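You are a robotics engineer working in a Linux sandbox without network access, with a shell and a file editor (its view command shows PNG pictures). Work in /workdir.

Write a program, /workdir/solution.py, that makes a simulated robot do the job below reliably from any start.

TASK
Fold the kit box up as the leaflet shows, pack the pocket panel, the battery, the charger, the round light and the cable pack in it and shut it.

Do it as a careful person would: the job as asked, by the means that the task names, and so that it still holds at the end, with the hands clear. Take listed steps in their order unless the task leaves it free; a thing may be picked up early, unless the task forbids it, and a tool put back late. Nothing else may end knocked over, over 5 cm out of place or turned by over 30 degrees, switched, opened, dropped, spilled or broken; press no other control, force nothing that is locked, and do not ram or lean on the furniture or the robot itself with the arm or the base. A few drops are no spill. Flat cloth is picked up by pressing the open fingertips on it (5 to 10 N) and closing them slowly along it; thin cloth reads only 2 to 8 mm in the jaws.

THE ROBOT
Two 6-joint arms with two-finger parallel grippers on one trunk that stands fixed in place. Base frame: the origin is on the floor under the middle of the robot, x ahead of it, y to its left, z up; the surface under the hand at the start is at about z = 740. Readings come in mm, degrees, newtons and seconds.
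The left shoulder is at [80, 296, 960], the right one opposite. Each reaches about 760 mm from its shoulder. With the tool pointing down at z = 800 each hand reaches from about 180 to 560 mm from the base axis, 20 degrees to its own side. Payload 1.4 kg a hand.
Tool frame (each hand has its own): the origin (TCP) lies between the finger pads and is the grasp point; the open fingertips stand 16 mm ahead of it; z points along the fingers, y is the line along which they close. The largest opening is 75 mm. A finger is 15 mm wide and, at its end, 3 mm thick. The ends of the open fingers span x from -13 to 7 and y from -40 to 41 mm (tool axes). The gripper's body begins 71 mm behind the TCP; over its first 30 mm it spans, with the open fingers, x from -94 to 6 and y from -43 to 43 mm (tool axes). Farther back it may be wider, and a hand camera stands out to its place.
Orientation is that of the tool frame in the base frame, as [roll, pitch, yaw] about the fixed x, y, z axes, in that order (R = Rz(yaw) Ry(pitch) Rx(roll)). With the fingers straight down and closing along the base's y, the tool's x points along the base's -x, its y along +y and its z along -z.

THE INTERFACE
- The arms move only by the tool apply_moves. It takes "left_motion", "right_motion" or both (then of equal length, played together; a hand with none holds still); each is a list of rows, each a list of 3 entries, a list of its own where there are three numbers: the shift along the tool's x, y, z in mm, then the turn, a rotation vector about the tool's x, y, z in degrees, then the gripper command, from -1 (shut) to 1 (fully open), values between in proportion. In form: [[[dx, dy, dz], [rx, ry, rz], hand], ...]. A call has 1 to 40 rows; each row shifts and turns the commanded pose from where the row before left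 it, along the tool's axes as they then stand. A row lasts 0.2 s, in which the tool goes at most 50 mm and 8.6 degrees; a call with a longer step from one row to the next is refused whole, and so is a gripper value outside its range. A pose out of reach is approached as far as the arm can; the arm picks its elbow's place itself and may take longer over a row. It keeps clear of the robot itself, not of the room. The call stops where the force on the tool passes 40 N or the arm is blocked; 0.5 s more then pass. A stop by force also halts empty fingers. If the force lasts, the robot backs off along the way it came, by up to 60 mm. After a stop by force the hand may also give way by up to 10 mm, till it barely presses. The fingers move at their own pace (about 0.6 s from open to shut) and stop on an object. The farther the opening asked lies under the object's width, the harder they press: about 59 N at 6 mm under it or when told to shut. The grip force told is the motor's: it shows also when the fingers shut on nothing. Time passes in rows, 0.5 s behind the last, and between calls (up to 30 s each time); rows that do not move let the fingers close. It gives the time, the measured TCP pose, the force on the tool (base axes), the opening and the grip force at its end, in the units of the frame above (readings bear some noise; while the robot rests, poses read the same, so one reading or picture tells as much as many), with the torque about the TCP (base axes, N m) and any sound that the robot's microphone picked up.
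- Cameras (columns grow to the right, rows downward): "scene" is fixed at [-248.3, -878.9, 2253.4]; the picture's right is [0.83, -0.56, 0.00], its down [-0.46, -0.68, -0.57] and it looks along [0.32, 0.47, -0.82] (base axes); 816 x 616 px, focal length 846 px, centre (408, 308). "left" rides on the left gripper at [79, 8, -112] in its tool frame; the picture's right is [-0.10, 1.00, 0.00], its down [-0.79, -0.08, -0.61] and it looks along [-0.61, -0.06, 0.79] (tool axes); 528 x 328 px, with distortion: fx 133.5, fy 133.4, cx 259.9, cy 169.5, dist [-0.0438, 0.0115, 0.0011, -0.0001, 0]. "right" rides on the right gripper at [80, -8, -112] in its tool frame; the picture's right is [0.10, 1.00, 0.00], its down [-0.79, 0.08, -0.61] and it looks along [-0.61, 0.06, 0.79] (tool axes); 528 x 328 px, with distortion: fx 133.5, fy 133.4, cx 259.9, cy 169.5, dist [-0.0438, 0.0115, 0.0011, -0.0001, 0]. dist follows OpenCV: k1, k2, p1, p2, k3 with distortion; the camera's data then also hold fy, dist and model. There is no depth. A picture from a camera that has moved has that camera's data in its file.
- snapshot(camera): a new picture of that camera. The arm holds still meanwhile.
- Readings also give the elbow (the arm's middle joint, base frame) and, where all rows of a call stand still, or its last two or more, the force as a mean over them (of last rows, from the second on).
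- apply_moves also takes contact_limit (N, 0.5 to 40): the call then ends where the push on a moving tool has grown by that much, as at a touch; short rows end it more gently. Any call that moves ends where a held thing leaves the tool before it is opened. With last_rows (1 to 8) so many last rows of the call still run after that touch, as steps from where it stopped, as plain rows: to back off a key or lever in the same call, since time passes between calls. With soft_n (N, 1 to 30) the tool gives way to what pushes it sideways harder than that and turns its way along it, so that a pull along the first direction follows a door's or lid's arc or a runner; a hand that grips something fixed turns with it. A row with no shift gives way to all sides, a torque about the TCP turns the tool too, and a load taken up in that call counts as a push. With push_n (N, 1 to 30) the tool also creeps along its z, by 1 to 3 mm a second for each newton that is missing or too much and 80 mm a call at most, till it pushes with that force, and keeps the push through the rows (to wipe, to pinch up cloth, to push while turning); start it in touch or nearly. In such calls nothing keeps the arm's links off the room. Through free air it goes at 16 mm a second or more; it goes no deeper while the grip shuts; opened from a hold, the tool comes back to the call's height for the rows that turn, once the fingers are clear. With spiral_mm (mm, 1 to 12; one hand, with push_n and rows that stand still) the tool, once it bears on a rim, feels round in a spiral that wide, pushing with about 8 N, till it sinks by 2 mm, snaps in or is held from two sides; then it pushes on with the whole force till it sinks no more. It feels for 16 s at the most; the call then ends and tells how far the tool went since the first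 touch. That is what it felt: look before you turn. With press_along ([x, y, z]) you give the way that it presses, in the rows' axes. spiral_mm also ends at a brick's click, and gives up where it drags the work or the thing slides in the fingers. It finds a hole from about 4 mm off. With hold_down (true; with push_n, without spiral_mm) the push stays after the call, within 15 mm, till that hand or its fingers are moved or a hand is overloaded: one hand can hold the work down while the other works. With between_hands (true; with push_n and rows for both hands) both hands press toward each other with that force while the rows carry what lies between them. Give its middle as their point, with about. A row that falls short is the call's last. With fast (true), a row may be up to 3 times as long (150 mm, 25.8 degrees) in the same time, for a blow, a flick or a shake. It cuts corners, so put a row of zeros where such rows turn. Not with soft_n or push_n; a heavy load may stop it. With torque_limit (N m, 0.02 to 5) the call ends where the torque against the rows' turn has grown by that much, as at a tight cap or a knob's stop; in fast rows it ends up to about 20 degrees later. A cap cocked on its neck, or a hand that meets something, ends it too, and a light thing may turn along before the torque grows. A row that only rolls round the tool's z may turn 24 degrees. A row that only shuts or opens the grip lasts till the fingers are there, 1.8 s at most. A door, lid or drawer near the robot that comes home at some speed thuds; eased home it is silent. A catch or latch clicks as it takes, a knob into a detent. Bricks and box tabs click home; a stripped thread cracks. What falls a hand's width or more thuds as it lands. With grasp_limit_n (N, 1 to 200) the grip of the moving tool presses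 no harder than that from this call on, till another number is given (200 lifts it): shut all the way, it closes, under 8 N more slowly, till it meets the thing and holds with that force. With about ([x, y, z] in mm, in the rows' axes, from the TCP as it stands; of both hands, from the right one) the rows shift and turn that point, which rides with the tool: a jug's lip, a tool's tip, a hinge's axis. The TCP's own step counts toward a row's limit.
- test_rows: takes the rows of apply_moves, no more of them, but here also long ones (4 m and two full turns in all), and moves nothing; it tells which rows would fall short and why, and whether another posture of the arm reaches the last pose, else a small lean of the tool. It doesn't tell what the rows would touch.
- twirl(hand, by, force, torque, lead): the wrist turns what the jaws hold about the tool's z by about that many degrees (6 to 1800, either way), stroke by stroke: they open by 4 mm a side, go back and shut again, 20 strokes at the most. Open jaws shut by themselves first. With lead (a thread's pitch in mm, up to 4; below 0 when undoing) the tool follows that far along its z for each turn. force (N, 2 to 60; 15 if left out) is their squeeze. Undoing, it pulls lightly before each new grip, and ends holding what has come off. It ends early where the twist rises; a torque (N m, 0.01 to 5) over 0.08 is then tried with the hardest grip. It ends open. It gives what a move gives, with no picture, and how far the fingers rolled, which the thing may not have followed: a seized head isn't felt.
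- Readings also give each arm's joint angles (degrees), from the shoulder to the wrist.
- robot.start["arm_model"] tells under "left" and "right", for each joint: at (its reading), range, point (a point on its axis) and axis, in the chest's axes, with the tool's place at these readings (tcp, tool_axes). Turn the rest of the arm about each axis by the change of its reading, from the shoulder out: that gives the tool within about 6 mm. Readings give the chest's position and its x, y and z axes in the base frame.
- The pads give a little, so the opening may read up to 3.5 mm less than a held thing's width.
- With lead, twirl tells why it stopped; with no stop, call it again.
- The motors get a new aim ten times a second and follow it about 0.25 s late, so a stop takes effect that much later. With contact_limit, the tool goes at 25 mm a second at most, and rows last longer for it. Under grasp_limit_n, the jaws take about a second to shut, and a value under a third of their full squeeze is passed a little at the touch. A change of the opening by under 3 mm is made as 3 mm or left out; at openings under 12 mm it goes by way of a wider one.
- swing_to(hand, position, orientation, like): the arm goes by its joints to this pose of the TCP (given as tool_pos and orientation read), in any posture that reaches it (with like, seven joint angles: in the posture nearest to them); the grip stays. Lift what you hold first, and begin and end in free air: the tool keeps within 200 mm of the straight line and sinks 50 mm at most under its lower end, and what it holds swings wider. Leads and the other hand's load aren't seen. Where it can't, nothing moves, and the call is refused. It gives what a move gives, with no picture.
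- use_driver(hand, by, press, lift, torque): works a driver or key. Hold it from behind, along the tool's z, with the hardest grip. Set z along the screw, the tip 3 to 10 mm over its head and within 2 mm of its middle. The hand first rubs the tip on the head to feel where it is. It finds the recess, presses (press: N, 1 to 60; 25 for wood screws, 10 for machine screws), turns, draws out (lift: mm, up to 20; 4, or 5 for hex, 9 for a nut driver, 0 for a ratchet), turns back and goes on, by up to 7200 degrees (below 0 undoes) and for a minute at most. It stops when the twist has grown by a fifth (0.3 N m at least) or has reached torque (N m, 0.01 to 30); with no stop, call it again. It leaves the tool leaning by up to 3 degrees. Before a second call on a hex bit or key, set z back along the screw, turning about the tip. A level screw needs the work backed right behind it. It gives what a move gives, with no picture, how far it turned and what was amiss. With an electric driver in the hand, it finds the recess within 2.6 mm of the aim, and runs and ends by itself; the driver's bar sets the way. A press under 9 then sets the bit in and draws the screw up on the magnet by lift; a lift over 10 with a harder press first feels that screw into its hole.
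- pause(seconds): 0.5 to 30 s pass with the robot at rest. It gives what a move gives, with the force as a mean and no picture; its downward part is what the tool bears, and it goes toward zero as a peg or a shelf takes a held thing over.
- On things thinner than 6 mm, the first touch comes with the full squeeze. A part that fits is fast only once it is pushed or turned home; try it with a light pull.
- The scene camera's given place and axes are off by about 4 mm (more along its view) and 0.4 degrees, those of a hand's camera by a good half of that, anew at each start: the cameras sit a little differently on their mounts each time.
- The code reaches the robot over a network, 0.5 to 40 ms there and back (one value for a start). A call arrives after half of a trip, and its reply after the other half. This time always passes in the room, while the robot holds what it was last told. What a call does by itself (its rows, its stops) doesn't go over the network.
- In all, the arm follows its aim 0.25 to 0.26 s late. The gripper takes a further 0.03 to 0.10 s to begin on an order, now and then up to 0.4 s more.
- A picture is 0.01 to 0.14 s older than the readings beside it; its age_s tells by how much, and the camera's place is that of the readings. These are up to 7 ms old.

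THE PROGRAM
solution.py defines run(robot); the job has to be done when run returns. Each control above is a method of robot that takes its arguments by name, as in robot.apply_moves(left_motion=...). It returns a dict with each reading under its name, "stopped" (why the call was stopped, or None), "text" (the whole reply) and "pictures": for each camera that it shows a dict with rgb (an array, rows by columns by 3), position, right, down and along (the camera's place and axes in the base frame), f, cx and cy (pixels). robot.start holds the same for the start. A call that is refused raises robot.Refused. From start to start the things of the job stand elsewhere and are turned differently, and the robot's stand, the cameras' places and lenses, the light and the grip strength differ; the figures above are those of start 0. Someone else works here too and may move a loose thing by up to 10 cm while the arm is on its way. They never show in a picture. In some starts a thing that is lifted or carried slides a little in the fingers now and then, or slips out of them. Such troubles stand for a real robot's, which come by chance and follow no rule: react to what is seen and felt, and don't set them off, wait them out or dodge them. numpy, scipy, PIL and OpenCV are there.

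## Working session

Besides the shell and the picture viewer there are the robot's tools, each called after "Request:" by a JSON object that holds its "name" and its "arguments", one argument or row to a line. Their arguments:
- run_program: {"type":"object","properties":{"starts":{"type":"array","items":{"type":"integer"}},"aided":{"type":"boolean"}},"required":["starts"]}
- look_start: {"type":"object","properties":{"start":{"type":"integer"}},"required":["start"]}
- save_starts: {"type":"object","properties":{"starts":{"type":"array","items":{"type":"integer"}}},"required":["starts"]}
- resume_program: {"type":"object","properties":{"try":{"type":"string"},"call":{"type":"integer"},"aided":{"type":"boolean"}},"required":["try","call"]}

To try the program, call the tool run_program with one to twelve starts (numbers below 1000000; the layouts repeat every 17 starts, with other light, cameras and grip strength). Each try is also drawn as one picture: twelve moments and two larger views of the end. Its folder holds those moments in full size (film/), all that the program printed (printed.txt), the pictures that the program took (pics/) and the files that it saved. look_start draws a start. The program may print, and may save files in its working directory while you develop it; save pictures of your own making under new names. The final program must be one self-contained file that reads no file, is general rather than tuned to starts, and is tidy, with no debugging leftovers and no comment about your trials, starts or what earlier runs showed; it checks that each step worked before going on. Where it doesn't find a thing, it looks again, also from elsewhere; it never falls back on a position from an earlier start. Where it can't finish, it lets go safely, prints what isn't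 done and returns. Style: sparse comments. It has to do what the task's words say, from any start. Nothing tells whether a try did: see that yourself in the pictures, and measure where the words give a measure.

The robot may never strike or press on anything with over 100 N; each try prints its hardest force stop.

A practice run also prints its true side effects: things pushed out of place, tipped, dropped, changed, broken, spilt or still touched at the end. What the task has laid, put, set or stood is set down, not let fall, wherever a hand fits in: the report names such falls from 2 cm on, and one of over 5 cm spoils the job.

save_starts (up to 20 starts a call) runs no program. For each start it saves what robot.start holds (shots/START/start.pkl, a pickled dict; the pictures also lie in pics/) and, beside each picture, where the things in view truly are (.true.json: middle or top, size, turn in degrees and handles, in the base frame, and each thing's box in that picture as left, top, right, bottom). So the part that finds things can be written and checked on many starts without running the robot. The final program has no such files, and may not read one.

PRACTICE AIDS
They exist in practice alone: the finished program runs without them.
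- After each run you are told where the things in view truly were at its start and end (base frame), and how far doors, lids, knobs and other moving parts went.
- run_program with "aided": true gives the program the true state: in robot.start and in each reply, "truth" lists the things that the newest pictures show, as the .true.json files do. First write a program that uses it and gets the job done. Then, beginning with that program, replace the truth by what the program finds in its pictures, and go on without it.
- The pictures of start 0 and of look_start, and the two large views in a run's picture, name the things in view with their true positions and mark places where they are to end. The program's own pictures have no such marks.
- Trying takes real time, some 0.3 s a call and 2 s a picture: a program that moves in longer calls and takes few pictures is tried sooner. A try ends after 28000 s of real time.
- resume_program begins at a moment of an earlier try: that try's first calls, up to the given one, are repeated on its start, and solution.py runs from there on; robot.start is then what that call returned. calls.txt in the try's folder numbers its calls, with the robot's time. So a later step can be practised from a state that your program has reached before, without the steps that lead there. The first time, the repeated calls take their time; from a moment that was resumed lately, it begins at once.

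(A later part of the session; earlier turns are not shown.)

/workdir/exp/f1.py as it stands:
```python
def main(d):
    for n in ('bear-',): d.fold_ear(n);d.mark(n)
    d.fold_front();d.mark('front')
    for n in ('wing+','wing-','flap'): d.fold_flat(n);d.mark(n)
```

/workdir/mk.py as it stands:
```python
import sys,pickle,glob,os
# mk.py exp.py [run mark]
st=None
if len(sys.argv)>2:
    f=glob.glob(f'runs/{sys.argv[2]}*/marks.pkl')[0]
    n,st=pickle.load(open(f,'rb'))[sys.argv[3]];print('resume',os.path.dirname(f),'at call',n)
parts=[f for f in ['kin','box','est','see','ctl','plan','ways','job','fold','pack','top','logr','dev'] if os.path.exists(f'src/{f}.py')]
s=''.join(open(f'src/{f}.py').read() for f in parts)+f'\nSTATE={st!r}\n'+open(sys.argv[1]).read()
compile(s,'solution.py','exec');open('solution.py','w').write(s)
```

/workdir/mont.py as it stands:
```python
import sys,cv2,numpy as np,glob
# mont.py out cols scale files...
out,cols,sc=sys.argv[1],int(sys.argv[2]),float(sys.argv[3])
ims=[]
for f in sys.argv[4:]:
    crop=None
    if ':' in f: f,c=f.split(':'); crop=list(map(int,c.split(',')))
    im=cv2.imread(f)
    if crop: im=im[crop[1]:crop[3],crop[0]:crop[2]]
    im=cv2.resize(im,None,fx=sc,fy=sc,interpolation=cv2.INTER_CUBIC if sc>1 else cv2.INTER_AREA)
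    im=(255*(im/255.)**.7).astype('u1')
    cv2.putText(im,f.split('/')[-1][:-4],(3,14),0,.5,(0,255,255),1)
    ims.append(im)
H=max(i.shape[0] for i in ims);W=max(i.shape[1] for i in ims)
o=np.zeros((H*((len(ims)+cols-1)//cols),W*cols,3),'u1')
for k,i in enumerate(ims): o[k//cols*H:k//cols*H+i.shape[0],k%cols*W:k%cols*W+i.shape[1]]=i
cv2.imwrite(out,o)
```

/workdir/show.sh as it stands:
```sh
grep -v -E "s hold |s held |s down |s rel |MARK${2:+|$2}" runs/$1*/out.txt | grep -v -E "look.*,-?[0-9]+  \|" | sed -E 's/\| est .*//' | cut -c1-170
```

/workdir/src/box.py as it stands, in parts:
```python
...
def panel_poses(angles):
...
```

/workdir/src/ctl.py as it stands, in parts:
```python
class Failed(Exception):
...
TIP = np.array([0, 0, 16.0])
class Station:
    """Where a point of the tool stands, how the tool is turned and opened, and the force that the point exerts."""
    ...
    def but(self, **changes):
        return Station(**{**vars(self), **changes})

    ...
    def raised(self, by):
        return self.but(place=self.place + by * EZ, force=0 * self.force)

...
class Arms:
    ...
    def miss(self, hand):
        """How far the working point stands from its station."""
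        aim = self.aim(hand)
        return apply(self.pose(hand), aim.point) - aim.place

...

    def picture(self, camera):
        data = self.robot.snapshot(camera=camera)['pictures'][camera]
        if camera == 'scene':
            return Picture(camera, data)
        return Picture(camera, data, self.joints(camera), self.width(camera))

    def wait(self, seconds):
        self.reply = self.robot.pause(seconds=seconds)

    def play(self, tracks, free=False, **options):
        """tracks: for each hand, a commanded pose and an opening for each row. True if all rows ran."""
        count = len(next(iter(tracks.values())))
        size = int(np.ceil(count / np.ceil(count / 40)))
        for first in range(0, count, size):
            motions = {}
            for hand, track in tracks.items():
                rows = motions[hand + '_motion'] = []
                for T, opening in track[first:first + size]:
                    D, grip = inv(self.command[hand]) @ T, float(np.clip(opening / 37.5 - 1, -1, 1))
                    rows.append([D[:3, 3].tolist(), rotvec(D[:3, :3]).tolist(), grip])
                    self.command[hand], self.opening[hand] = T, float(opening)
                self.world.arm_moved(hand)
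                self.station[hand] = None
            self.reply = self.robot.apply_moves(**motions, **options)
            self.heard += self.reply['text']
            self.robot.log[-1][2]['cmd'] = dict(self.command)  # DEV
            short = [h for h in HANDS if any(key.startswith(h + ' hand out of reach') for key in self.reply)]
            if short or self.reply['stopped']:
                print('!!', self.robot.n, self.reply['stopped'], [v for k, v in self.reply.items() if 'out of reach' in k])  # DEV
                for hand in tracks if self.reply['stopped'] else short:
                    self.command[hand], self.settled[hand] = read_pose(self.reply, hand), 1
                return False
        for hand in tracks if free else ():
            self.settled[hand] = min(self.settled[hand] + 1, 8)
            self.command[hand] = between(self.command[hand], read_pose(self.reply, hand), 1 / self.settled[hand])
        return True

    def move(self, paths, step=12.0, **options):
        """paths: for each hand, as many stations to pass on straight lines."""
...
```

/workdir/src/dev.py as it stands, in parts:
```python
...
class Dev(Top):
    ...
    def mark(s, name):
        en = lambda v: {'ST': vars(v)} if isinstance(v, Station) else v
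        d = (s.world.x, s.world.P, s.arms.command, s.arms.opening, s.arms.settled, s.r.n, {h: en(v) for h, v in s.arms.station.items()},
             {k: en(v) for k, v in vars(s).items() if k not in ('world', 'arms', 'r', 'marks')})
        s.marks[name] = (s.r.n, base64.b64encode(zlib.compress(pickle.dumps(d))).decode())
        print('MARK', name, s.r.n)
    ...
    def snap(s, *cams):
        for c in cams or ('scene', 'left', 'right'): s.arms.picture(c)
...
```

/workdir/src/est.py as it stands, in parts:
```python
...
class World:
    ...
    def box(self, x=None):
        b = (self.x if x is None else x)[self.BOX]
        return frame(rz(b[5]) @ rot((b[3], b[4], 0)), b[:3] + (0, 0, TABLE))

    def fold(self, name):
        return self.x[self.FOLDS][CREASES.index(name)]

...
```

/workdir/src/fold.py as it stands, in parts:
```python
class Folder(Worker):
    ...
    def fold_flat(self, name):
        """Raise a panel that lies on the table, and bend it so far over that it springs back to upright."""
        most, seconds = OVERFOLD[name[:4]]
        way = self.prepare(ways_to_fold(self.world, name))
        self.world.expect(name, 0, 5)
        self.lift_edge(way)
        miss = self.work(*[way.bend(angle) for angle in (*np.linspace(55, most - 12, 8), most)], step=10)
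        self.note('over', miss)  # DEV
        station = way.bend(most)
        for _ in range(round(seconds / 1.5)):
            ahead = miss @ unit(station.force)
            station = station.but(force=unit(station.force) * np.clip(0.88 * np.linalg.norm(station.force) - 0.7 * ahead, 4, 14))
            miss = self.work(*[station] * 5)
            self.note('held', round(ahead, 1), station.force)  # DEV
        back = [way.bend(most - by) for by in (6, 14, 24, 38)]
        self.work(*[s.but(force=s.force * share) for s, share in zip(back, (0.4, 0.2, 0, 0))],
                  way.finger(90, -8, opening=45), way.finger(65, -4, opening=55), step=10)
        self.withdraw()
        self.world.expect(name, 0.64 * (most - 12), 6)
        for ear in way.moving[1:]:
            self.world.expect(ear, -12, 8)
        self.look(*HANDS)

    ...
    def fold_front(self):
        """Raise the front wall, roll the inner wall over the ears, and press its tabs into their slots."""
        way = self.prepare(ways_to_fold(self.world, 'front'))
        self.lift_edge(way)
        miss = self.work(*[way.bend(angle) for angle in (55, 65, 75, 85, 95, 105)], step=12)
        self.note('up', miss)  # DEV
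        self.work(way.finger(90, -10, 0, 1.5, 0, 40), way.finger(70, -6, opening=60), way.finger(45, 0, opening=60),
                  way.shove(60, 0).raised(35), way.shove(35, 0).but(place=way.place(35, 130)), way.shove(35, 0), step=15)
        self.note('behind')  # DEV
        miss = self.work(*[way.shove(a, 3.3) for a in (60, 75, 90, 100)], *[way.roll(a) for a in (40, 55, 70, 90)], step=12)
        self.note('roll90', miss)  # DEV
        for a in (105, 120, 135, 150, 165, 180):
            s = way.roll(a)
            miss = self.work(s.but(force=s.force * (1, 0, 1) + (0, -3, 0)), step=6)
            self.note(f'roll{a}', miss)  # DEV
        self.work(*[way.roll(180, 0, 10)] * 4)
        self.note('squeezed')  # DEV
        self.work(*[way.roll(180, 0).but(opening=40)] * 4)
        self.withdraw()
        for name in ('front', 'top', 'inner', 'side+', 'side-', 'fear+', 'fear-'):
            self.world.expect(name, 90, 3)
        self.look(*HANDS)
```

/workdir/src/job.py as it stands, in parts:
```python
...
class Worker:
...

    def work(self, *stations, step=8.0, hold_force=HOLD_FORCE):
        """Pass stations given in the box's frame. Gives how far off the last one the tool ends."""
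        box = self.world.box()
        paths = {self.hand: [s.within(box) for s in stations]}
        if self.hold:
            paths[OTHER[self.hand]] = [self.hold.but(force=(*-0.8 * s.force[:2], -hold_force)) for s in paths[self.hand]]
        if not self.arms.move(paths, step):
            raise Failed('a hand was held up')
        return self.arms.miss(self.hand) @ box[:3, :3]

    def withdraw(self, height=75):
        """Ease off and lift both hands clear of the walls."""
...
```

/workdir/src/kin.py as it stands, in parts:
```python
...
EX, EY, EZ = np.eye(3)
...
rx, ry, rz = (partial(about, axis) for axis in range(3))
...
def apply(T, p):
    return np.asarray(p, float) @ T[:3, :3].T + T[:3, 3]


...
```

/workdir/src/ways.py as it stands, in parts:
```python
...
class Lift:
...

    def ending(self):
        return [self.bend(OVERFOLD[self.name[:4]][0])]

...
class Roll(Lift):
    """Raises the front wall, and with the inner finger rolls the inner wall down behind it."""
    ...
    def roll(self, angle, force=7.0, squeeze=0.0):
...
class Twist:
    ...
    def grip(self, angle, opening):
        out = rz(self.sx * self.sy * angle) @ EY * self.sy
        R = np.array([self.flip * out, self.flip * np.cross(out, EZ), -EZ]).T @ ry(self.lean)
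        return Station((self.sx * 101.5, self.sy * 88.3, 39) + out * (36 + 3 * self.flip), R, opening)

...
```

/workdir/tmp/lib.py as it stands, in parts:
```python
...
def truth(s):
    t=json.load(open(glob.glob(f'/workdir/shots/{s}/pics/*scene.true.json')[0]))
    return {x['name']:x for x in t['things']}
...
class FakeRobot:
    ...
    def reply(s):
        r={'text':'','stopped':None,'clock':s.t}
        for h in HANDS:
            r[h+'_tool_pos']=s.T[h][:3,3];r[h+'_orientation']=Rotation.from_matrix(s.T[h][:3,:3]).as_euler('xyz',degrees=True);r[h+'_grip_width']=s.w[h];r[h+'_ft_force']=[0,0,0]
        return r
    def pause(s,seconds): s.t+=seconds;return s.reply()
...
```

```bash
cd /workdir && python3 - <<'E'
s=open('src/job.py').read()
s=s.replace('''        if not self.arms.move(paths, step):
            raise Failed('a hand was held up')
        return self.arms.miss(self.hand) @ box[:3, :3]
''','''        for _ in range(5):
            if self.arms.move(paths, step):
                return self.arms.miss(self.hand) @ box[:3, :3]
            if not self.arms.lost_grip():
                break
            # Card that gives way between the fingers reads as a lost grip.
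            paths = {hand: path[-1:] for hand, path in paths.items()}
        raise Failed('a hand was held up')
''')
open('src/job.py','w').write(s)
s=open('src/ctl.py').read()
s=s.replace('''    def picture(self''','''    def lost_grip(self):
        return 'left the tool' in (self.reply.get('stopped') or '')

    def picture(self''')
open('src/ctl.py','w').write(s)
E
sed -i "/bear-/d" exp/f1.py;python3 mk.py exp/f1.py 028 bear-
```

```text
resume runs/028_start3 at call 125
```

Request:
{"name": "resume_program", "arguments": {
  "try": "runs/028_start3",
  "call": 125,
  "aided": true
}}

```text
start 3: the program ran to its end; ended at 289 s after 25 calls; force stops 0; side effects: kb box front is still touched; kb box roll is still touched; kb box inner is still touched; kb box right dust is still touched; kb box left side is still touched; picture: runs/029_start3/film.png
truly, at the start (base frame, mm): kit box middle [418.0, 99.0, 741.0], turned 176.0 degrees; pocket panel middle [614.0, -240.0, 748.0], turned 37.0 degrees; kit box inside top [418.0, 97.0, 743.0], turned 176.0 degrees; battery middle [360.0, -354.0, 749.0], turned -117.0 degrees; charger middle [642.0, 182.0, 749.0], turned -112.0 degrees; round light middle [500.0, 467.0, 749.0], turned 55.0 degrees; cable pack middle [312.0, 369.0, 749.0], turned -174.0 degrees; kit box right front ear middle [298.0, 225.0, 741.0], turned to -0.0 degrees (shut 90.0, open 0.0); kit box front wall middle [426.0, 217.0, 741.0], turned to -0.0 degrees (shut 90.0, open 0.0); kit box wall top middle [428.0, 246.0, 741.0], turned to -0.0 degrees (shut 90.0, open 0.0); kit box inner wall middle [430.0, 276.0, 741.0], turned to -0.0 degrees (shut 90.0, open 0.0); kit box right side middle [290.0, 107.0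, 741.0], turned to 0.0 degrees (shut 90.0, open 0.0); kit box lid flap middle [395.0, -240.0, 741.0], turned to 0.0 degrees (shut 90.0, open 0.0); kit box left front ear middle [554.0, 207.0, 741.0], turned to -0.0 degrees (shut 90.0, open 0.0); kit box right back ear middle [282.0, -10.0, 741.0], turned to 0.0 degrees (shut 90.0, open 0.0); kit box left side middle [546.0, 90.0, 741.0], turned to 0.0 degrees (shut 90.0, open 0.0)
truly, at the end (base frame, mm): kit box middle [329.0, -124.0, 789.0], turned 112.0 degrees; pocket panel middle [614.0, -240.0, 748.0], turned 37.0 degrees; kit box inside top [327.0, -125.0, 790.0], turned 112.0 degrees; battery middle [360.0, -354.0, 749.0], turned -117.0 degrees; charger middle [642.0, 182.0, 749.0], turned -112.0 degrees; round light middle [500.0, 467.0, 749.0], turned 55.0 degrees; cable pack middle [312.0, 369.0, 749.0], turned -174.0 degrees; kit box wall top middle [397.0, -108.0, 865.0], turned to 78.3 degrees (shut 90.0, open 0.0); kit box inner wall middle [400.0, -103.0, 840.0], turned to 102.1 degrees (shut 90.0, open 0.0); kit box front wall middle [406.0, -101.0, 840.0], turned to 90.5 degrees (shut 90.0, open 0.0); kit box left side middle [361.0, -223.0, 801.0], turned to 90.2 degrees (shut 90.0, open 0.0); kit box right side middle [287.0, -36.0, 828.0], turned to 90.2 degrees (shut 90.0, open 0.0); kit box right back ear middle [219.0, -91.0, 800.0], turned to 93.7 degrees (shut 90.0, open 0.0); kit box back wall middle [222.0, -162.0, 758.0], turned to 2.2 degrees (shut 90.0, open 0.0); kit box left back ear middle [252.0, -250.0, 771.0], turned to 21.3 degrees (shut 90.0, open 0.0); kit box lid middle [122.0, -196.0, 719.0], turned to -8.3 degrees (shut 90.0, open 0.0)
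truly, parts that move: kit box right front ear turns from 90 (shut) to 0 (open) degrees: -0 at the start, -0 to 95.9 on the way, 89.1 at the end; kit box front wall turns from 90 (shut) to 0 (open) degrees: -0 at the start, -0 to 90.7 on the way, 90.5 at the end; kit box wall top turns from 90 (shut) to 0 (open) degrees: -0 at the start, -0 to 98 on the way, 78.3 at the end; kit box inner wall turns from 90 (shut) to 0 (open) degrees: -0 at the start, -0 to 102.1 on the way, 102.1 at the end; kit box right side turns from 90 (shut) to 0 (open) degrees: 0 at the start, 0 to 90.5 on the way, 90.2 at the end; kit box lid flap turns from 90 (shut) to 0 (open) degrees: 0 at the start, 0 to 0 on the way, 0 at the end; kit box left front ear turns from 90 (shut) to 0 (open) degrees: -0 at the start, -0 to 96.1 on the way, 89 at the end; kit box right back ear turns from 90 (shut) to 0 (open) degrees: 0 at the start, -30.4 to 159.5 on the way, 93.7 at the end
```

```bash
cd /workdir && sh show.sh 029 | tail -n +11
```

```text
271s roll135 [-0.1  0.4  1.3] #140 b368,99,2 iw=34 wt=98 F [-0.4  3.2  8.9] w34
!! 141 stopped in row 2 (left hand): the held thing left the tool; the commanded pose is now the measured one []
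274s roll150 [-1.3  0.2  0.8] #142 b368,99,2 iw=50 lfe=91 rfe=91 F [1.8 1.8 7.5] w28
275s roll165 [-1.1 -1.2  4.7] #143 b368,99,2 iw=61 lfe=90 F [-1.4  4.6 13.5] w22
277s roll180 [-2.  -4.3  7.3] #144 b368,99,2 iw=84 rfe=90 wt=82 F [ 3.7  5.  16.9] w17
278s squeezed #145 b368,99,2 iw=87 wt=79 F [ 3.9  6.4 19.9] w16
282s look [44, 100] #149 b369,110,2 TILT8 BW=4 FW=80 iw=55 ls=90 l=4 wt=67 
choose wing+ right [  97. -278.] flip 1 lean 0 cost [ 0.6  0.   0.6 30. ] spot [ -60. -280.]
!! 150 None ['row 16 (row 16: the arm would meet the other arm; short by 26.0 mm and 8.0 degrees)']
real 56 cpu 5
```

```bash
cd /workdir && python3 - <<'E'
import pickle
L=pickle.load(open('runs/029_start3/log.pkl','rb'))
for n,k,r in L[-8:]:
    if n!='snapshot': print(n,r['clock'],r['left_grip_width'],r['left_finger_force'],r['left_ft_force'],[(a,b) for a,b in r.items() if 'sound' in a or 'heard' in a])
print([k for k in L[-1][2]])
E
ls runs/029_start3/pics | tail -4; python3 mont.py tmp/m.png 2 1.15 $(ls runs/029_start3/pics/*left.png | tail -1) $(ls runs/029_start3/pics/*right.png | tail -1)
```

```text
apply_moves 275.4 21.5 11.7 [-1.6, 4.5, 13.5] []
apply_moves 276.6 16.6 57.1 [3.5, 5.2, 16.9] []
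apply_moves 278.0 16.3 57.0 [3.6, 6.6, 19.9] []
apply_moves 279.3 40.3 0.2 [-1.2, -1.1, 2.5] []
apply_moves 282.1 39.6 1.1 [-0.3, -0.4, -1.5] []
apply_moves 288.6 36.3 57.2 [11.0, 16.0, 9.5] [('heard', 'click, click')]
['stopped', 'text', 'clock', 'left_tool_pos', 'left_orientation', 'left_ft_force', 'left_torque', 'left_grip_width', 'left_finger_force', 'left_joint angles', 'left_elbow', 'left hand out of reach, approached as far as the arm can', 'right_tool_pos', 'right_orientation', 'right_ft_force', 'right_torque', 'right_grip_width', 'right_finger_force', 'right_joint angles', 'right_elbow', "left joints allow a turn about the tool's z of", "right joints allow a turn about the tool's z of", 'chest position', 'chest axes', 'heard', 'truth', 'pictures', 'cmd']
186_left.json
186_left.png
187_right.json
187_right.png
```

View /workdir/tmp/m.png

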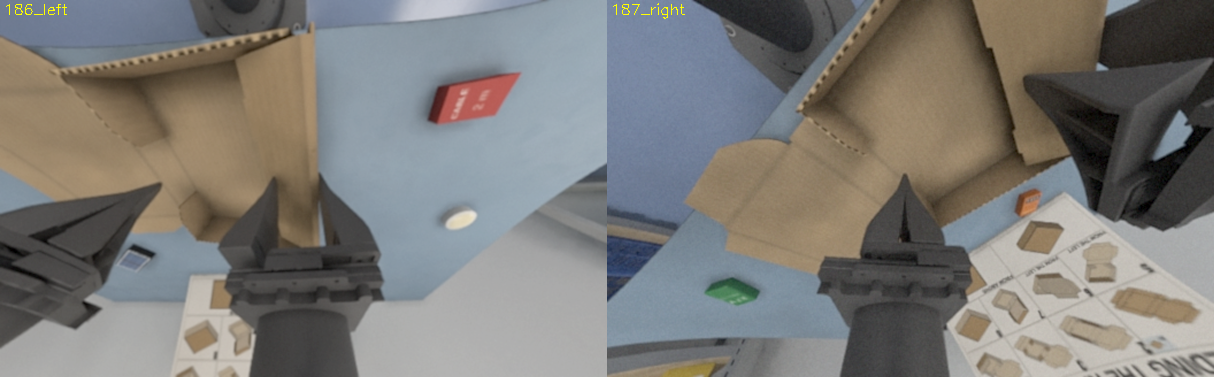

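```bash
cd /workdir && python3 - <<'E'
s=open('src/ctl.py').read()
s=s.replace("self.heard += self.reply['text']","self.heard += self.reply.get('heard') or ''").replace("        self.reply = self.robot.pause(seconds=seconds)\n","        self.reply = self.robot.pause(seconds=seconds)\n        self.heard += self.reply.get('heard') or ''\n")
open('src/ctl.py','w').write(s)
s=open('src/ways.py').read()
s=s.replace('''    def ending(self):
        return [self.roll(angle) for angle in (30, 90, 130, 180)]''','''    def clasp(self, height, opening, lift=0.0):
        """The outer finger against the front wall."""
        return Station((self.hinge[0], 93, height + self.floor), rx(self.TILT) @ self.R, opening, lift * EZ,
                       TIP + EY * self.flip * opening / 2)

    def ending(self):
        return [self.roll(30), self.roll(90), self.roll(130), self.clasp(8, 28)]''')
open('src/ways.py','w').write(s)
s=open('src/fold.py').read()
a=s.index("        for a in (105, 120");b=s.index("        self.withdraw()\n        for name in ('front'")
s=s[:a]+'''        down = [way.roll(a) for a in (105, 120, 135, 148)]
        miss = self.work(*[s.but(force=s.force * (1, 0, 1) + (0, -3, 0)) for s in down], step=6)
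        self.note('roll148', miss)  # DEV
        miss = self.work(way.clasp(8, 28, -10), step=4)
        self.note('deep', miss)  # DEV
        for lift in (0, 0, 8, 8):
            miss = self.work(*[way.clasp(8, 12, lift).but(opening=0)] * 5)
            self.note('squeezed', miss)  # DEV
        self.work(*[way.clasp(8, 10).but(opening=60)] * 4)
        self.note('opened', miss)  # DEV
'''+s[b:]
open('src/fold.py','w').write(s)
E
cat > exp/f1.py <<'E'
def main(d):
    d.fold_front();d.mark('front')
    if 'click' in d.arms.heard:
        for n in ('wing+','wing-','flap'): d.fold_flat(n);d.mark(n)
E
python3 mk.py exp/f1.py 028 bear-
```

```text
resume runs/028_start3 at call 125
```

Request:
{"name": "resume_program", "arguments": {
  "try": "runs/028_start3",
  "call": 125,
  "aided": true
}}

```text
start 3: the program ran to its end; ended at 287 s after 23 calls; force stops 0; side effects: none; picture: runs/030_start3/film.png
truly, at the start (base frame, mm): kit box middle [418.0, 99.0, 741.0], turned 176.0 degrees; pocket panel middle [614.0, -240.0, 748.0], turned 37.0 degrees; kit box inside top [418.0, 97.0, 743.0], turned 176.0 degrees; battery middle [360.0, -354.0, 749.0], turned -117.0 degrees; charger middle [642.0, 182.0, 749.0], turned -112.0 degrees; round light middle [500.0, 467.0, 749.0], turned 55.0 degrees; cable pack middle [312.0, 369.0, 749.0], turned -174.0 degrees; kit box right front ear middle [298.0, 225.0, 741.0], turned to -0.0 degrees (shut 90.0, open 0.0); kit box front wall middle [426.0, 217.0, 741.0], turned to -0.0 degrees (shut 90.0, open 0.0); kit box wall top middle [428.0, 246.0, 741.0], turned to -0.0 degrees (shut 90.0, open 0.0); kit box inner wall middle [430.0, 276.0, 741.0], turned to -0.0 degrees (shut 90.0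, open 0.0); kit box right side middle [290.0, 107.0, 741.0], turned to 0.0 degrees (shut 90.0, open 0.0); kit box lid flap middle [395.0, -240.0, 741.0], turned to 0.0 degrees (shut 90.0, open 0.0); kit box left front ear middle [554.0, 207.0, 741.0], turned to -0.0 degrees (shut 90.0, open 0.0); kit box right back ear middle [282.0, -10.0, 741.0], turned to 0.0 degrees (shut 90.0, open 0.0); kit box left side middle [546.0, 90.0, 741.0], turned to 0.0 degrees (shut 90.0, open 0.0)
truly, at the end (base frame, mm): kit box middle [368.0, 99.0, 741.0], turned -178.0 degrees; pocket panel middle [614.0, -240.0, 748.0], turned 37.0 degrees; kit box inside top [368.0, 97.0, 743.0], turned -178.0 degrees; battery middle [360.0, -354.0, 749.0], turned -117.0 degrees; charger middle [642.0, 182.0, 749.0], turned -112.0 degrees; round light middle [500.0, 467.0, 749.0], turned 55.0 degrees; cable pack middle [312.0, 369.0, 749.0], turned -174.0 degrees; kit box wall top middle [365.0, 187.0, 796.0], turned to 69.5 degrees (shut 90.0, open 0.0); kit box inner wall middle [365.0, 183.0, 771.0], turned to 109.0 degrees (shut 90.0, open 0.0); kit box front wall middle [364.0, 190.0, 768.0], turned to 89.8 degrees (shut 90.0, open 0.0); kit box right back ear middle [299.0, 10.0, 768.0], turned to 94.7 degrees (shut 90.0, open 0.0); kit box left back ear middle [444.0, 13.0, 768.0], turned to 89.7 degrees (shut 90.0, open 0.0); kit box back wall middle [373.0, -20.0, 742.0], turned to 0.1 degrees (shut 90.0, open 0.0); kit box right side middle [267.0, 95.0, 768.0], turned to 90.5 degrees (shut 90.0, open 0.0); kit box left side middle [469.0, 102.0, 768.0], turned to 90.0 degrees (shut 90.0, open 0.0); kit box lid middle [377.0, -133.0, 742.0], turned to -0.1 degrees (shut 90.0,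 open 0.0)
truly, parts that move: kit box right front ear turns from 90 (shut) to 0 (open) degrees: -0 at the start, -0 to 96.9 on the way, 89.6 at the end; kit box front wall turns from 90 (shut) to 0 (open) degrees: -0 at the start, -0 to 90.6 on the way, 89.8 at the end; kit box wall top turns from 90 (shut) to 0 (open) degrees: -0 at the start, -0 to 98 on the way, 69.5 at the end; kit box inner wall turns from 90 (shut) to 0 (open) degrees: -0 at the start, -0 to 110.5 on the way, 109 at the end; kit box right side turns from 90 (shut) to 0 (open) degrees: 0 at the start, 0 to 90.5 on the way, 90.5 at the end; kit box lid flap turns from 90 (shut) to 0 (open) degrees: 0 at the start, 0 to 0 on the way, 0 at the end; kit box left front ear turns from 90 (shut) to 0 (open) degrees: -0 at the start, -0 to 96.9 on the way, 89.6 at the end; kit box right back ear turns from 90 (shut) to 0 (open) degrees: 0 at the start, 0 to 94.8 on the way, 94.7 at the end
```

```bash
cd /workdir && sh show.sh 030 | tail -n +8
```

```text
270s roll90 [ 0.6  1.2 -2.2] #137 b368,99,2 FW=91 iw=14 lfe=97 rfe=97 wt=75 F [-0.1  0.2  3.8] w57
!! 138 stopped in row 9 (left hand): the held thing left the tool; the commanded pose is now the measured one []
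275s roll148 [-1.   0.4  0.8] #139 b368,99,2 iw=48 lfe=91 rfe=91 rs=90 wt=98 F [1.9 2.5 7.4] w29
277s deep [-1.1  0.5  1.6] #140 b368,99,2 iw=60 F [ 0.2  0.4 15. ] w27
278s squeezed [-1.   0.8  2. ] #141 b368,99,2 iw=110 lfe=90 rfe=90 wt=70 F [3.8 0.1 8.9] w9
280s squeezed [-1.   0.8  1.8] #142 b368,99,2  F [3.7 1.1 8.2] w9
282s squeezed [-1.   0.8  2.2] #143 b368,99,2  F [-1.8  3.  -1.1] w9
283s squeezed [-1.   0.8  2.2] #144 b368,99,2  F [-0.5  3.3 -0.8] w9
285s opened [-1.   0.8  2.2] #145 b368,99,2 iw=109 F [-0.3 -0.9  0. ] w60
287s look [128, 161] #148 b368,99,2 ls=90 
real 46 cpu 5
```

```bash
cd /workdir && cat > exp/f3.py <<'E'
def main(d):
    way=Roll('front',0,1);d.hand='left'
    top=lambda z,f=0,x=0:Station((x,87.5,z),way.clasp(8,0).R,0,(0,0,-f))
    d.work(top(80),top(80),top(80),top(62))
    for f in (8,16,24,32):
        d.note(f'press{f}',d.work(top(57,f),top(57,f),top(57,f)))
    d.note('up',d.work(top(80)));d.snap()
E
python3 mk.py exp/f3.py 030 front
```

```text
resume runs/030_start3 at call 148
```

Request:
{"name": "resume_program", "arguments": {
  "try": "runs/030_start3",
  "call": 148,
  "aided": true
}}

```text
start 3: the program ran to its end; ended at 297 s after 9 calls; force stops 0; side effects: none; picture: runs/031_start3/film.png
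truly, at the start (base frame, mm): kit box middle [418.0, 99.0, 741.0], turned 176.0 degrees; pocket panel middle [614.0, -240.0, 748.0], turned 37.0 degrees; kit box inside top [418.0, 97.0, 743.0], turned 176.0 degrees; battery middle [360.0, -354.0, 749.0], turned -117.0 degrees; charger middle [642.0, 182.0, 749.0], turned -112.0 degrees; round light middle [500.0, 467.0, 749.0], turned 55.0 degrees; cable pack middle [312.0, 369.0, 749.0], turned -174.0 degrees; kit box right front ear middle [298.0, 225.0, 741.0], turned to -0.0 degrees (shut 90.0, open 0.0); kit box front wall middle [426.0, 217.0, 741.0], turned to -0.0 degrees (shut 90.0, open 0.0); kit box wall top middle [428.0, 246.0, 741.0], turned to -0.0 degrees (shut 90.0, open 0.0); kit box inner wall middle [430.0, 276.0, 741.0], turned to -0.0 degrees (shut 90.0, open 0.0); kit box right side middle [290.0, 107.0, 741.0], turned to 0.0 degrees (shut 90.0, open 0.0); kit box lid flap middle [395.0, -240.0, 741.0], turned to 0.0 degrees (shut 90.0, open 0.0); kit box left front ear middle [554.0, 207.0, 741.0], turned to -0.0 degrees (shut 90.0, open 0.0); kit box right back ear middle [282.0, -10.0, 741.0], turned to 0.0 degrees (shut 90.0, open 0.0); kit box left side middle [546.0, 90.0, 741.0], turned to 0.0 degrees (shut 90.0, open 0.0)
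truly, at the end (base frame, mm): kit box middle [368.0, 99.0, 742.0], turned -178.0 degrees; pocket panel middle [614.0, -240.0, 748.0], turned 37.0 degrees; kit box inside top [368.0, 97.0, 743.0], turned -178.0 degrees; battery middle [360.0, -354.0, 749.0], turned -117.0 degrees; charger middle [642.0, 182.0, 749.0], turned -112.0 degrees; round light middle [500.0, 467.0, 749.0], turned 55.0 degrees; cable pack middle [312.0, 369.0, 749.0], turned -174.0 degrees; kit box wall top middle [364.0, 187.0, 796.0], turned to 69.8 degrees (shut 90.0, open 0.0); kit box inner wall middle [365.0, 183.0, 771.0], turned to 108.4 degrees (shut 90.0, open 0.0); kit box front wall middle [364.0, 190.0, 768.0], turned to 89.8 degrees (shut 90.0, open 0.0); kit box right back ear middle [299.0, 10.0, 768.0], turned to 94.7 degrees (shut 90.0, open 0.0); kit box left back ear middle [443.0, 13.0, 768.0], turned to 89.7 degrees (shut 90.0, open 0.0); kit box back wall middle [372.0, -20.0, 742.0], turned to -0.2 degrees (shut 90.0, open 0.0); kit box right side middle [267.0, 95.0, 768.0], turned to 90.5 degrees (shut 90.0, open 0.0); kit box left side middle [469.0, 103.0, 768.0], turned to 90.0 degrees (shut 90.0, open 0.0); kit box lid middle [377.0, -132.0, 741.0], turned to 0.2 degrees (shut 90.0, open 0.0)
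truly, parts that move: kit box right front ear turns from 90 (shut) to 0 (open) degrees: -0 at the start, -0 to 96.9 on the way, 89.6 at the end; kit box front wall turns from 90 (shut) to 0 (open) degrees: -0 at the start, -0 to 90.6 on the way, 89.8 at the end; kit box wall top turns from 90 (shut) to 0 (open) degrees: -0 at the start, -0 to 98 on the way, 69.8 at the end; kit box inner wall turns from 90 (shut) to 0 (open) degrees: -0 at the start, -0 to 110.5 on the way, 108.4 at the end; kit box right side turns from 90 (shut) to 0 (open) degrees: 0 at the start, 0 to 90.5 on the way, 90.5 at the end; kit box lid flap turns from 90 (shut) to 0 (open) degrees: 0 at the start, 0 to 0 on the way, 0 at the end; kit box left front ear turns from 90 (shut) to 0 (open) degrees: -0 at the start, -0 to 96.9 on the way, 89.6 at the end; kit box right back ear turns from 90 (shut) to 0 (open) degrees: 0 at the start, 0 to 94.8 on the way, 94.7 at the end
```

```bash
cd /workdir && cat runs/031*/out.txt; python3 mont.py tmp/m.png 2 2.4 $(ls runs/031_start3/pics/*left.png | tail -1):130,0,390,220 $(ls runs/031_start3/pics/*right.png | tail -1):250,0,510,220
```

```text
290s press8 [ 0.1 -0.5  0.3] #150 b368,99,2 FW=90 iw=109 lbe=90 lfe=90 rbe=95 rfe=90 rs=90 wt=70 F [ 0.9 -0.8 14.4] w0
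292s press16 [ 0.2 -0.2  0.1] #151 b368,99,2  F [ 2.3 -1.6 21.1] w0
293s press24 [-2.1  0.6 -1.2] #152 b368,99,2  F [ 0.9 -0.8 28.3] w0
294s press32 [-3.3  1.1 -4.3] #153 b368,99,2 TILT1  F [ 0.7 -1.1 30.1] w0
296s up [ 0.2 -0.2 -2. ] #154 b368,99,2  F [-1.3  0.7 -0.2] w0
real 18 cpu 1
```

View /workdir/tmp/m.png

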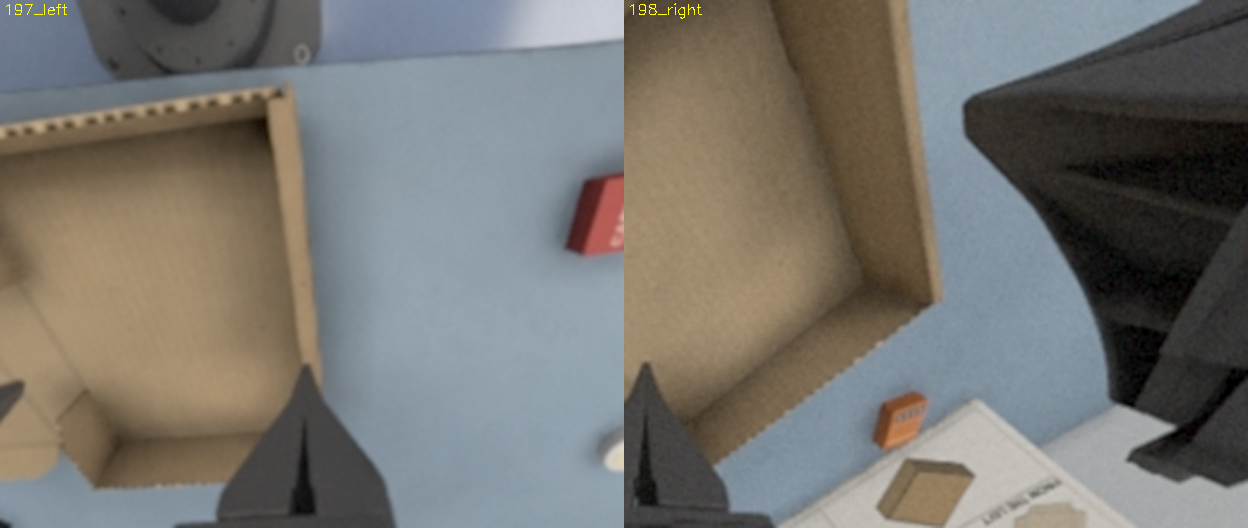

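```bash
cd /workdir && sed -i 's/def work(self, \*stations, step=8.0, hold_force=HOLD_FORCE)/def work(self, *stations, step=8.0, hold_force=HOLD_FORCE, **options)/; s/if self.arms.move(paths, step):/if self.arms.move(paths, step, **options):/' src/job.py && cat > exp/f3.py <<'E'
def main(d):
    way=Roll('front',0,1);d.hand='left'
    def tell(tag,m):
        f,t,i=[d.r.truth['kit box '+n]['now'] for n in ('front wall','wall top','inner wall')]
        p=apply(panel_poses([f,t,i]+[0]*11)['inner'],(0,205.5,1.5))
        d.note(tag,m,f,t,i,p[1:],d.arms.reply['left_finger_force'])
    tell('in',d.work(way.clasp(8,30).raised(60),way.clasp(8,30),step=15))
    for g in (8,14,20,30,45,200,30,14):
        tell(f'g{g}',d.work(*[way.clasp(8,10).but(opening=0)]*8,grasp_limit_n=g))
        tell('  down',d.work(*[way.clasp(8,10,-20).but(opening=0)]*2))
    tell('open',d.work(*[way.clasp(8,10).but(opening=30)]*4))
E
python3 mk.py exp/f3.py 030 front
```

```text
resume runs/030_start3 at call 148
```

Request:
{"name": "resume_program", "arguments": {
  "try": "runs/030_start3",
  "call": 148,
  "aided": true
}}

```text
start 3: the program ran to its end; ended at 324 s after 18 calls; force stops 0; side effects: none; picture: runs/032_start3/film.png
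truly, at the start (base frame, mm): kit box middle [418.0, 99.0, 741.0], turned 176.0 degrees; pocket panel middle [614.0, -240.0, 748.0], turned 37.0 degrees; kit box inside top [418.0, 97.0, 743.0], turned 176.0 degrees; battery middle [360.0, -354.0, 749.0], turned -117.0 degrees; charger middle [642.0, 182.0, 749.0], turned -112.0 degrees; round light middle [500.0, 467.0, 749.0], turned 55.0 degrees; cable pack middle [312.0, 369.0, 749.0], turned -174.0 degrees; kit box right front ear middle [298.0, 225.0, 741.0], turned to -0.0 degrees (shut 90.0, open 0.0); kit box front wall middle [426.0, 217.0, 741.0], turned to -0.0 degrees (shut 90.0, open 0.0); kit box wall top middle [428.0, 246.0, 741.0], turned to -0.0 degrees (shut 90.0, open 0.0); kit box inner wall middle [430.0, 276.0, 741.0], turned to -0.0 degrees (shut 90.0, open 0.0); kit box right side middle [290.0, 107.0, 741.0], turned to 0.0 degrees (shut 90.0, open 0.0); kit box lid flap middle [395.0, -240.0, 741.0], turned to 0.0 degrees (shut 90.0, open 0.0); kit box left front ear middle [554.0, 207.0, 741.0], turned to -0.0 degrees (shut 90.0, open 0.0); kit box right back ear middle [282.0, -10.0, 741.0], turned to 0.0 degrees (shut 90.0, open 0.0); kit box left side middle [546.0, 90.0, 741.0], turned to 0.0 degrees (shut 90.0, open 0.0)
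truly, at the end (base frame, mm): kit box middle [369.0, 98.0, 741.0], turned -178.0 degrees; pocket panel middle [614.0, -240.0, 748.0], turned 37.0 degrees; kit box inside top [369.0, 96.0, 743.0], turned -178.0 degrees; battery middle [360.0, -354.0, 749.0], turned -117.0 degrees; charger middle [642.0, 182.0, 749.0], turned -112.0 degrees; round light middle [500.0, 467.0, 749.0], turned 55.0 degrees; cable pack middle [312.0, 369.0, 749.0], turned -174.0 degrees; kit box front wall middle [365.0, 190.0, 768.0], turned to 89.6 degrees (shut 90.0, open 0.0); kit box inner wall middle [366.0, 183.0, 770.0], turned to 101.9 degrees (shut 90.0, open 0.0); kit box wall top middle [365.0, 186.0, 795.0], turned to 77.1 degrees (shut 90.0, open 0.0); kit box right back ear middle [301.0, 9.0, 768.0], turned to 94.4 degrees (shut 90.0, open 0.0); kit box back wall middle [374.0, -20.0, 741.0], turned to 0.0 degrees (shut 90.0, open 0.0); kit box left back ear middle [445.0, 13.0, 768.0], turned to 89.4 degrees (shut 90.0, open 0.0); kit box right side middle [268.0, 94.0, 768.0], turned to 90.4 degrees (shut 90.0, open 0.0); kit box left side middle [471.0, 102.0, 768.0], turned to 89.9 degrees (shut 90.0, open 0.0); kit box lid middle [379.0, -133.0, 741.0], turned to -0.0 degrees (shut 90.0, open 0.0)
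truly, parts that move: kit box right front ear turns from 90 (shut) to 0 (open) degrees: -0 at the start, -0 to -0 on the way, -0 at the end; kit box front wall turns from 90 (shut) to 0 (open) degrees: -0 at the start, -0 to 90 on the way, 89.6 at the end; kit box wall top turns from 90 (shut) to 0 (open) degrees: -0 at the start, -0 to 77.1 on the way, 77.1 at the end; kit box inner wall turns from 90 (shut) to 0 (open) degrees: -0 at the start, -0 to 109.9 on the way, 101.9 at the end; kit box right side turns from 90 (shut) to 0 (open) degrees: 0 at the start, 0 to 90.5 on the way, 90.4 at the end; kit box lid flap turns from 90 (shut) to 0 (open) degrees: 0 at the start, 0 to 0 on the way, 0 at the end; kit box left front ear turns from 90 (shut) to 0 (open) degrees: -0 at the start, -0 to -0 on the way, -0 at the end; kit box right back ear turns from 90 (shut) to 0 (open) degrees: 0 at the start, 0 to 94.7 on the way, 94.4 at the end
```

```bash
cd /workdir && cat runs/032*/out.txt
```

```text
289s in [ 0.9 -1.6 -0.6] 89.8 69.5 109.0 [83.5  3. ] 0.1 #149 b368,99,2 FW=90 iw=109 lbe=90 ls=90 rbe=95 rs=90 wt=70 F [-0.2 -0.8  0.8] w30
291s g8 [ 0.2 -1.4 -1.1] 90.0 70.2 109.9 [85.   2.9] 19.0 #150 b369,98,2  F [-1.9 -0.1  0. ] w9
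293s   down [ 0.1 -1.5 -2.7] 89.9 72.1 108.0 [84.9  2.7] 18.8 #151 b369,99,3 wt=72 F [ 2.3 -1.  16.7] w9
296s g14 [-0.6 -0.7 -2. ] 89.9 72.9 107.3 [85.   2.6] 19.4 #152 b369,99,3 iw=107 F [ 0.9 -1.1  0.4] w9
297s   down [ 0.1 -0.6 -2.7] 89.8 74.0 106.2 [85.   2.5] 19.2 #153 b369,99,3 wt=74 F [ 0.3 -1.4 15.7] w9
300s g20 [-0.3 -1.5 -2. ] 89.8 74.2 106.0 [85.   2.4] 19.4 #154 b369,99,3  F [-1.5  0.5  0.9] w9
301s   down [-0.5 -0.7 -3.3] 89.8 75.8 104.5 [85.   2.2] 19.0 #155 b369,99,3 iw=104 wt=76 F [ 1.4 -0.5 18.9] w9
304s g30 [-0.4 -1.3 -1.9] 89.8 76.1 104.3 [85.1  2.2] 38.8 #156 b369,99,3  F [-0.4  0.  -0.1] w8
306s   down [ 0.5 -0.2 -3.2] 89.8 76.3 104.1 [85.1  2.2] 38.6 #157 b369,99,3  F [ 0.2 -0.7 17.7] w8
308s g45 [ 0.5 -0.7 -1.3] 89.8 76.2 104.1 [85.   2.2] 41.7 #158 b369,99,3  F [-1.6 -0.   0.7] w8
310s   down [ 0.6 -0.9 -3.3] 89.8 76.4 103.9 [85.   2.2] 42.1 #159 b369,99,2  F [ 2.2 -2.2 17.7] w8
312s g200 [ 0.2 -0.9 -2. ] 89.8 76.5 103.9 [85.1  2.2] 42.0 #160 b369,99,3  F [ 1.1 -0.2 -1. ] w8
314s   down [ 1.1  0.1 -3.6] 90.0 76.7 103.7 [85.1  2.1] 42.1 #161 b369,99,2  F [-0.5 -0.5 19.2] w8
317s g30 [ 0.4 -0.6 -1.8] 89.8 76.7 103.7 [85.1  2.1] 41.8 #162 b369,99,2  F [-1.6  0.3  0.3] w8
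318s   down [ 1.  -0.7 -3.6] 90.0 76.9 103.5 [85.1  2.1] 42.2 #163 b369,99,2  F [-1.7 -0.2 18.8] w8
321s g14 [ 0.7 -0.8 -1.6] 89.8 76.8 103.6 [85.1  2.1] 41.9 #164 b369,99,2  F [-1.6 -0.2  0.2] w8
323s   down [ 0.7 -0.9 -3.6] 89.8 77.1 103.3 [85.1  2.1] 41.9 #165 b369,99,2  F [ 1.1 -1.8 19.6] w8
324s open [-1.3 -0.1 -3.6] 89.6 77.1 101.9 [83.7  2.1] 0.1 #166 b369,98,2 iw=102 F [ 1.4 -0.3 -1.1] w30
real 72 cpu 1
```

```bash
cd /workdir && ls && ls src exp tmp runs | head -150 && wc -l src/*.py
```

```text
exp
mk.py
mont.py
pics
runs
shots
show.sh
solution.py
src
start0
tmp
exp:
e1.py
e2.py
e3.py
e4.py
e5.py
e6.py
e7.py
e8.py
e9.py
f1.py
f2.py
f3.py
snap.py

runs:
002_start13
003_start12
003_start16
003_start3
004_start7
005_start7
006_start7
007_start7
008_start7
009_start7
010_start7
011_start7
012_start7
013_start3
014_start3
015_start7
016_start7
017_start7
018_start7
019_start7
020_start3
021_start3
022_start3
023_start3
024_start3
025_start3
026_start3
027_start3
028_start3
029_start3
030_start3
031_start3
032_start3

src:
base0.py
box.py
ctl.py
dev.py
est.py
fold.py
job.py
kin.py
logr.py
plan.py
ways.py

tmp:
a.py
an1.py
an2.py
an3.py
b.py
cal.pkl
flat.py
k.py
k2.py
k3.py
leaf8.png
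lib.py
m.png
m0.png
m1.png
m2.png
m3.png
near.py
o.png
o2.png
r.py
rect1.png
rect10.png
rect13.png
rect15.png
rect16.png
rect7.png
rect8.png
rect9.png
src_old
   30 src/base0.py
   90 src/box.py
  162 src/ctl.py
   51 src/dev.py
  220 src/est.py
  120 src/fold.py
  103 src/job.py
  136 src/kin.py
   30 src/logr.py
  108 src/plan.py
  144 src/ways.py
 1194 total
```

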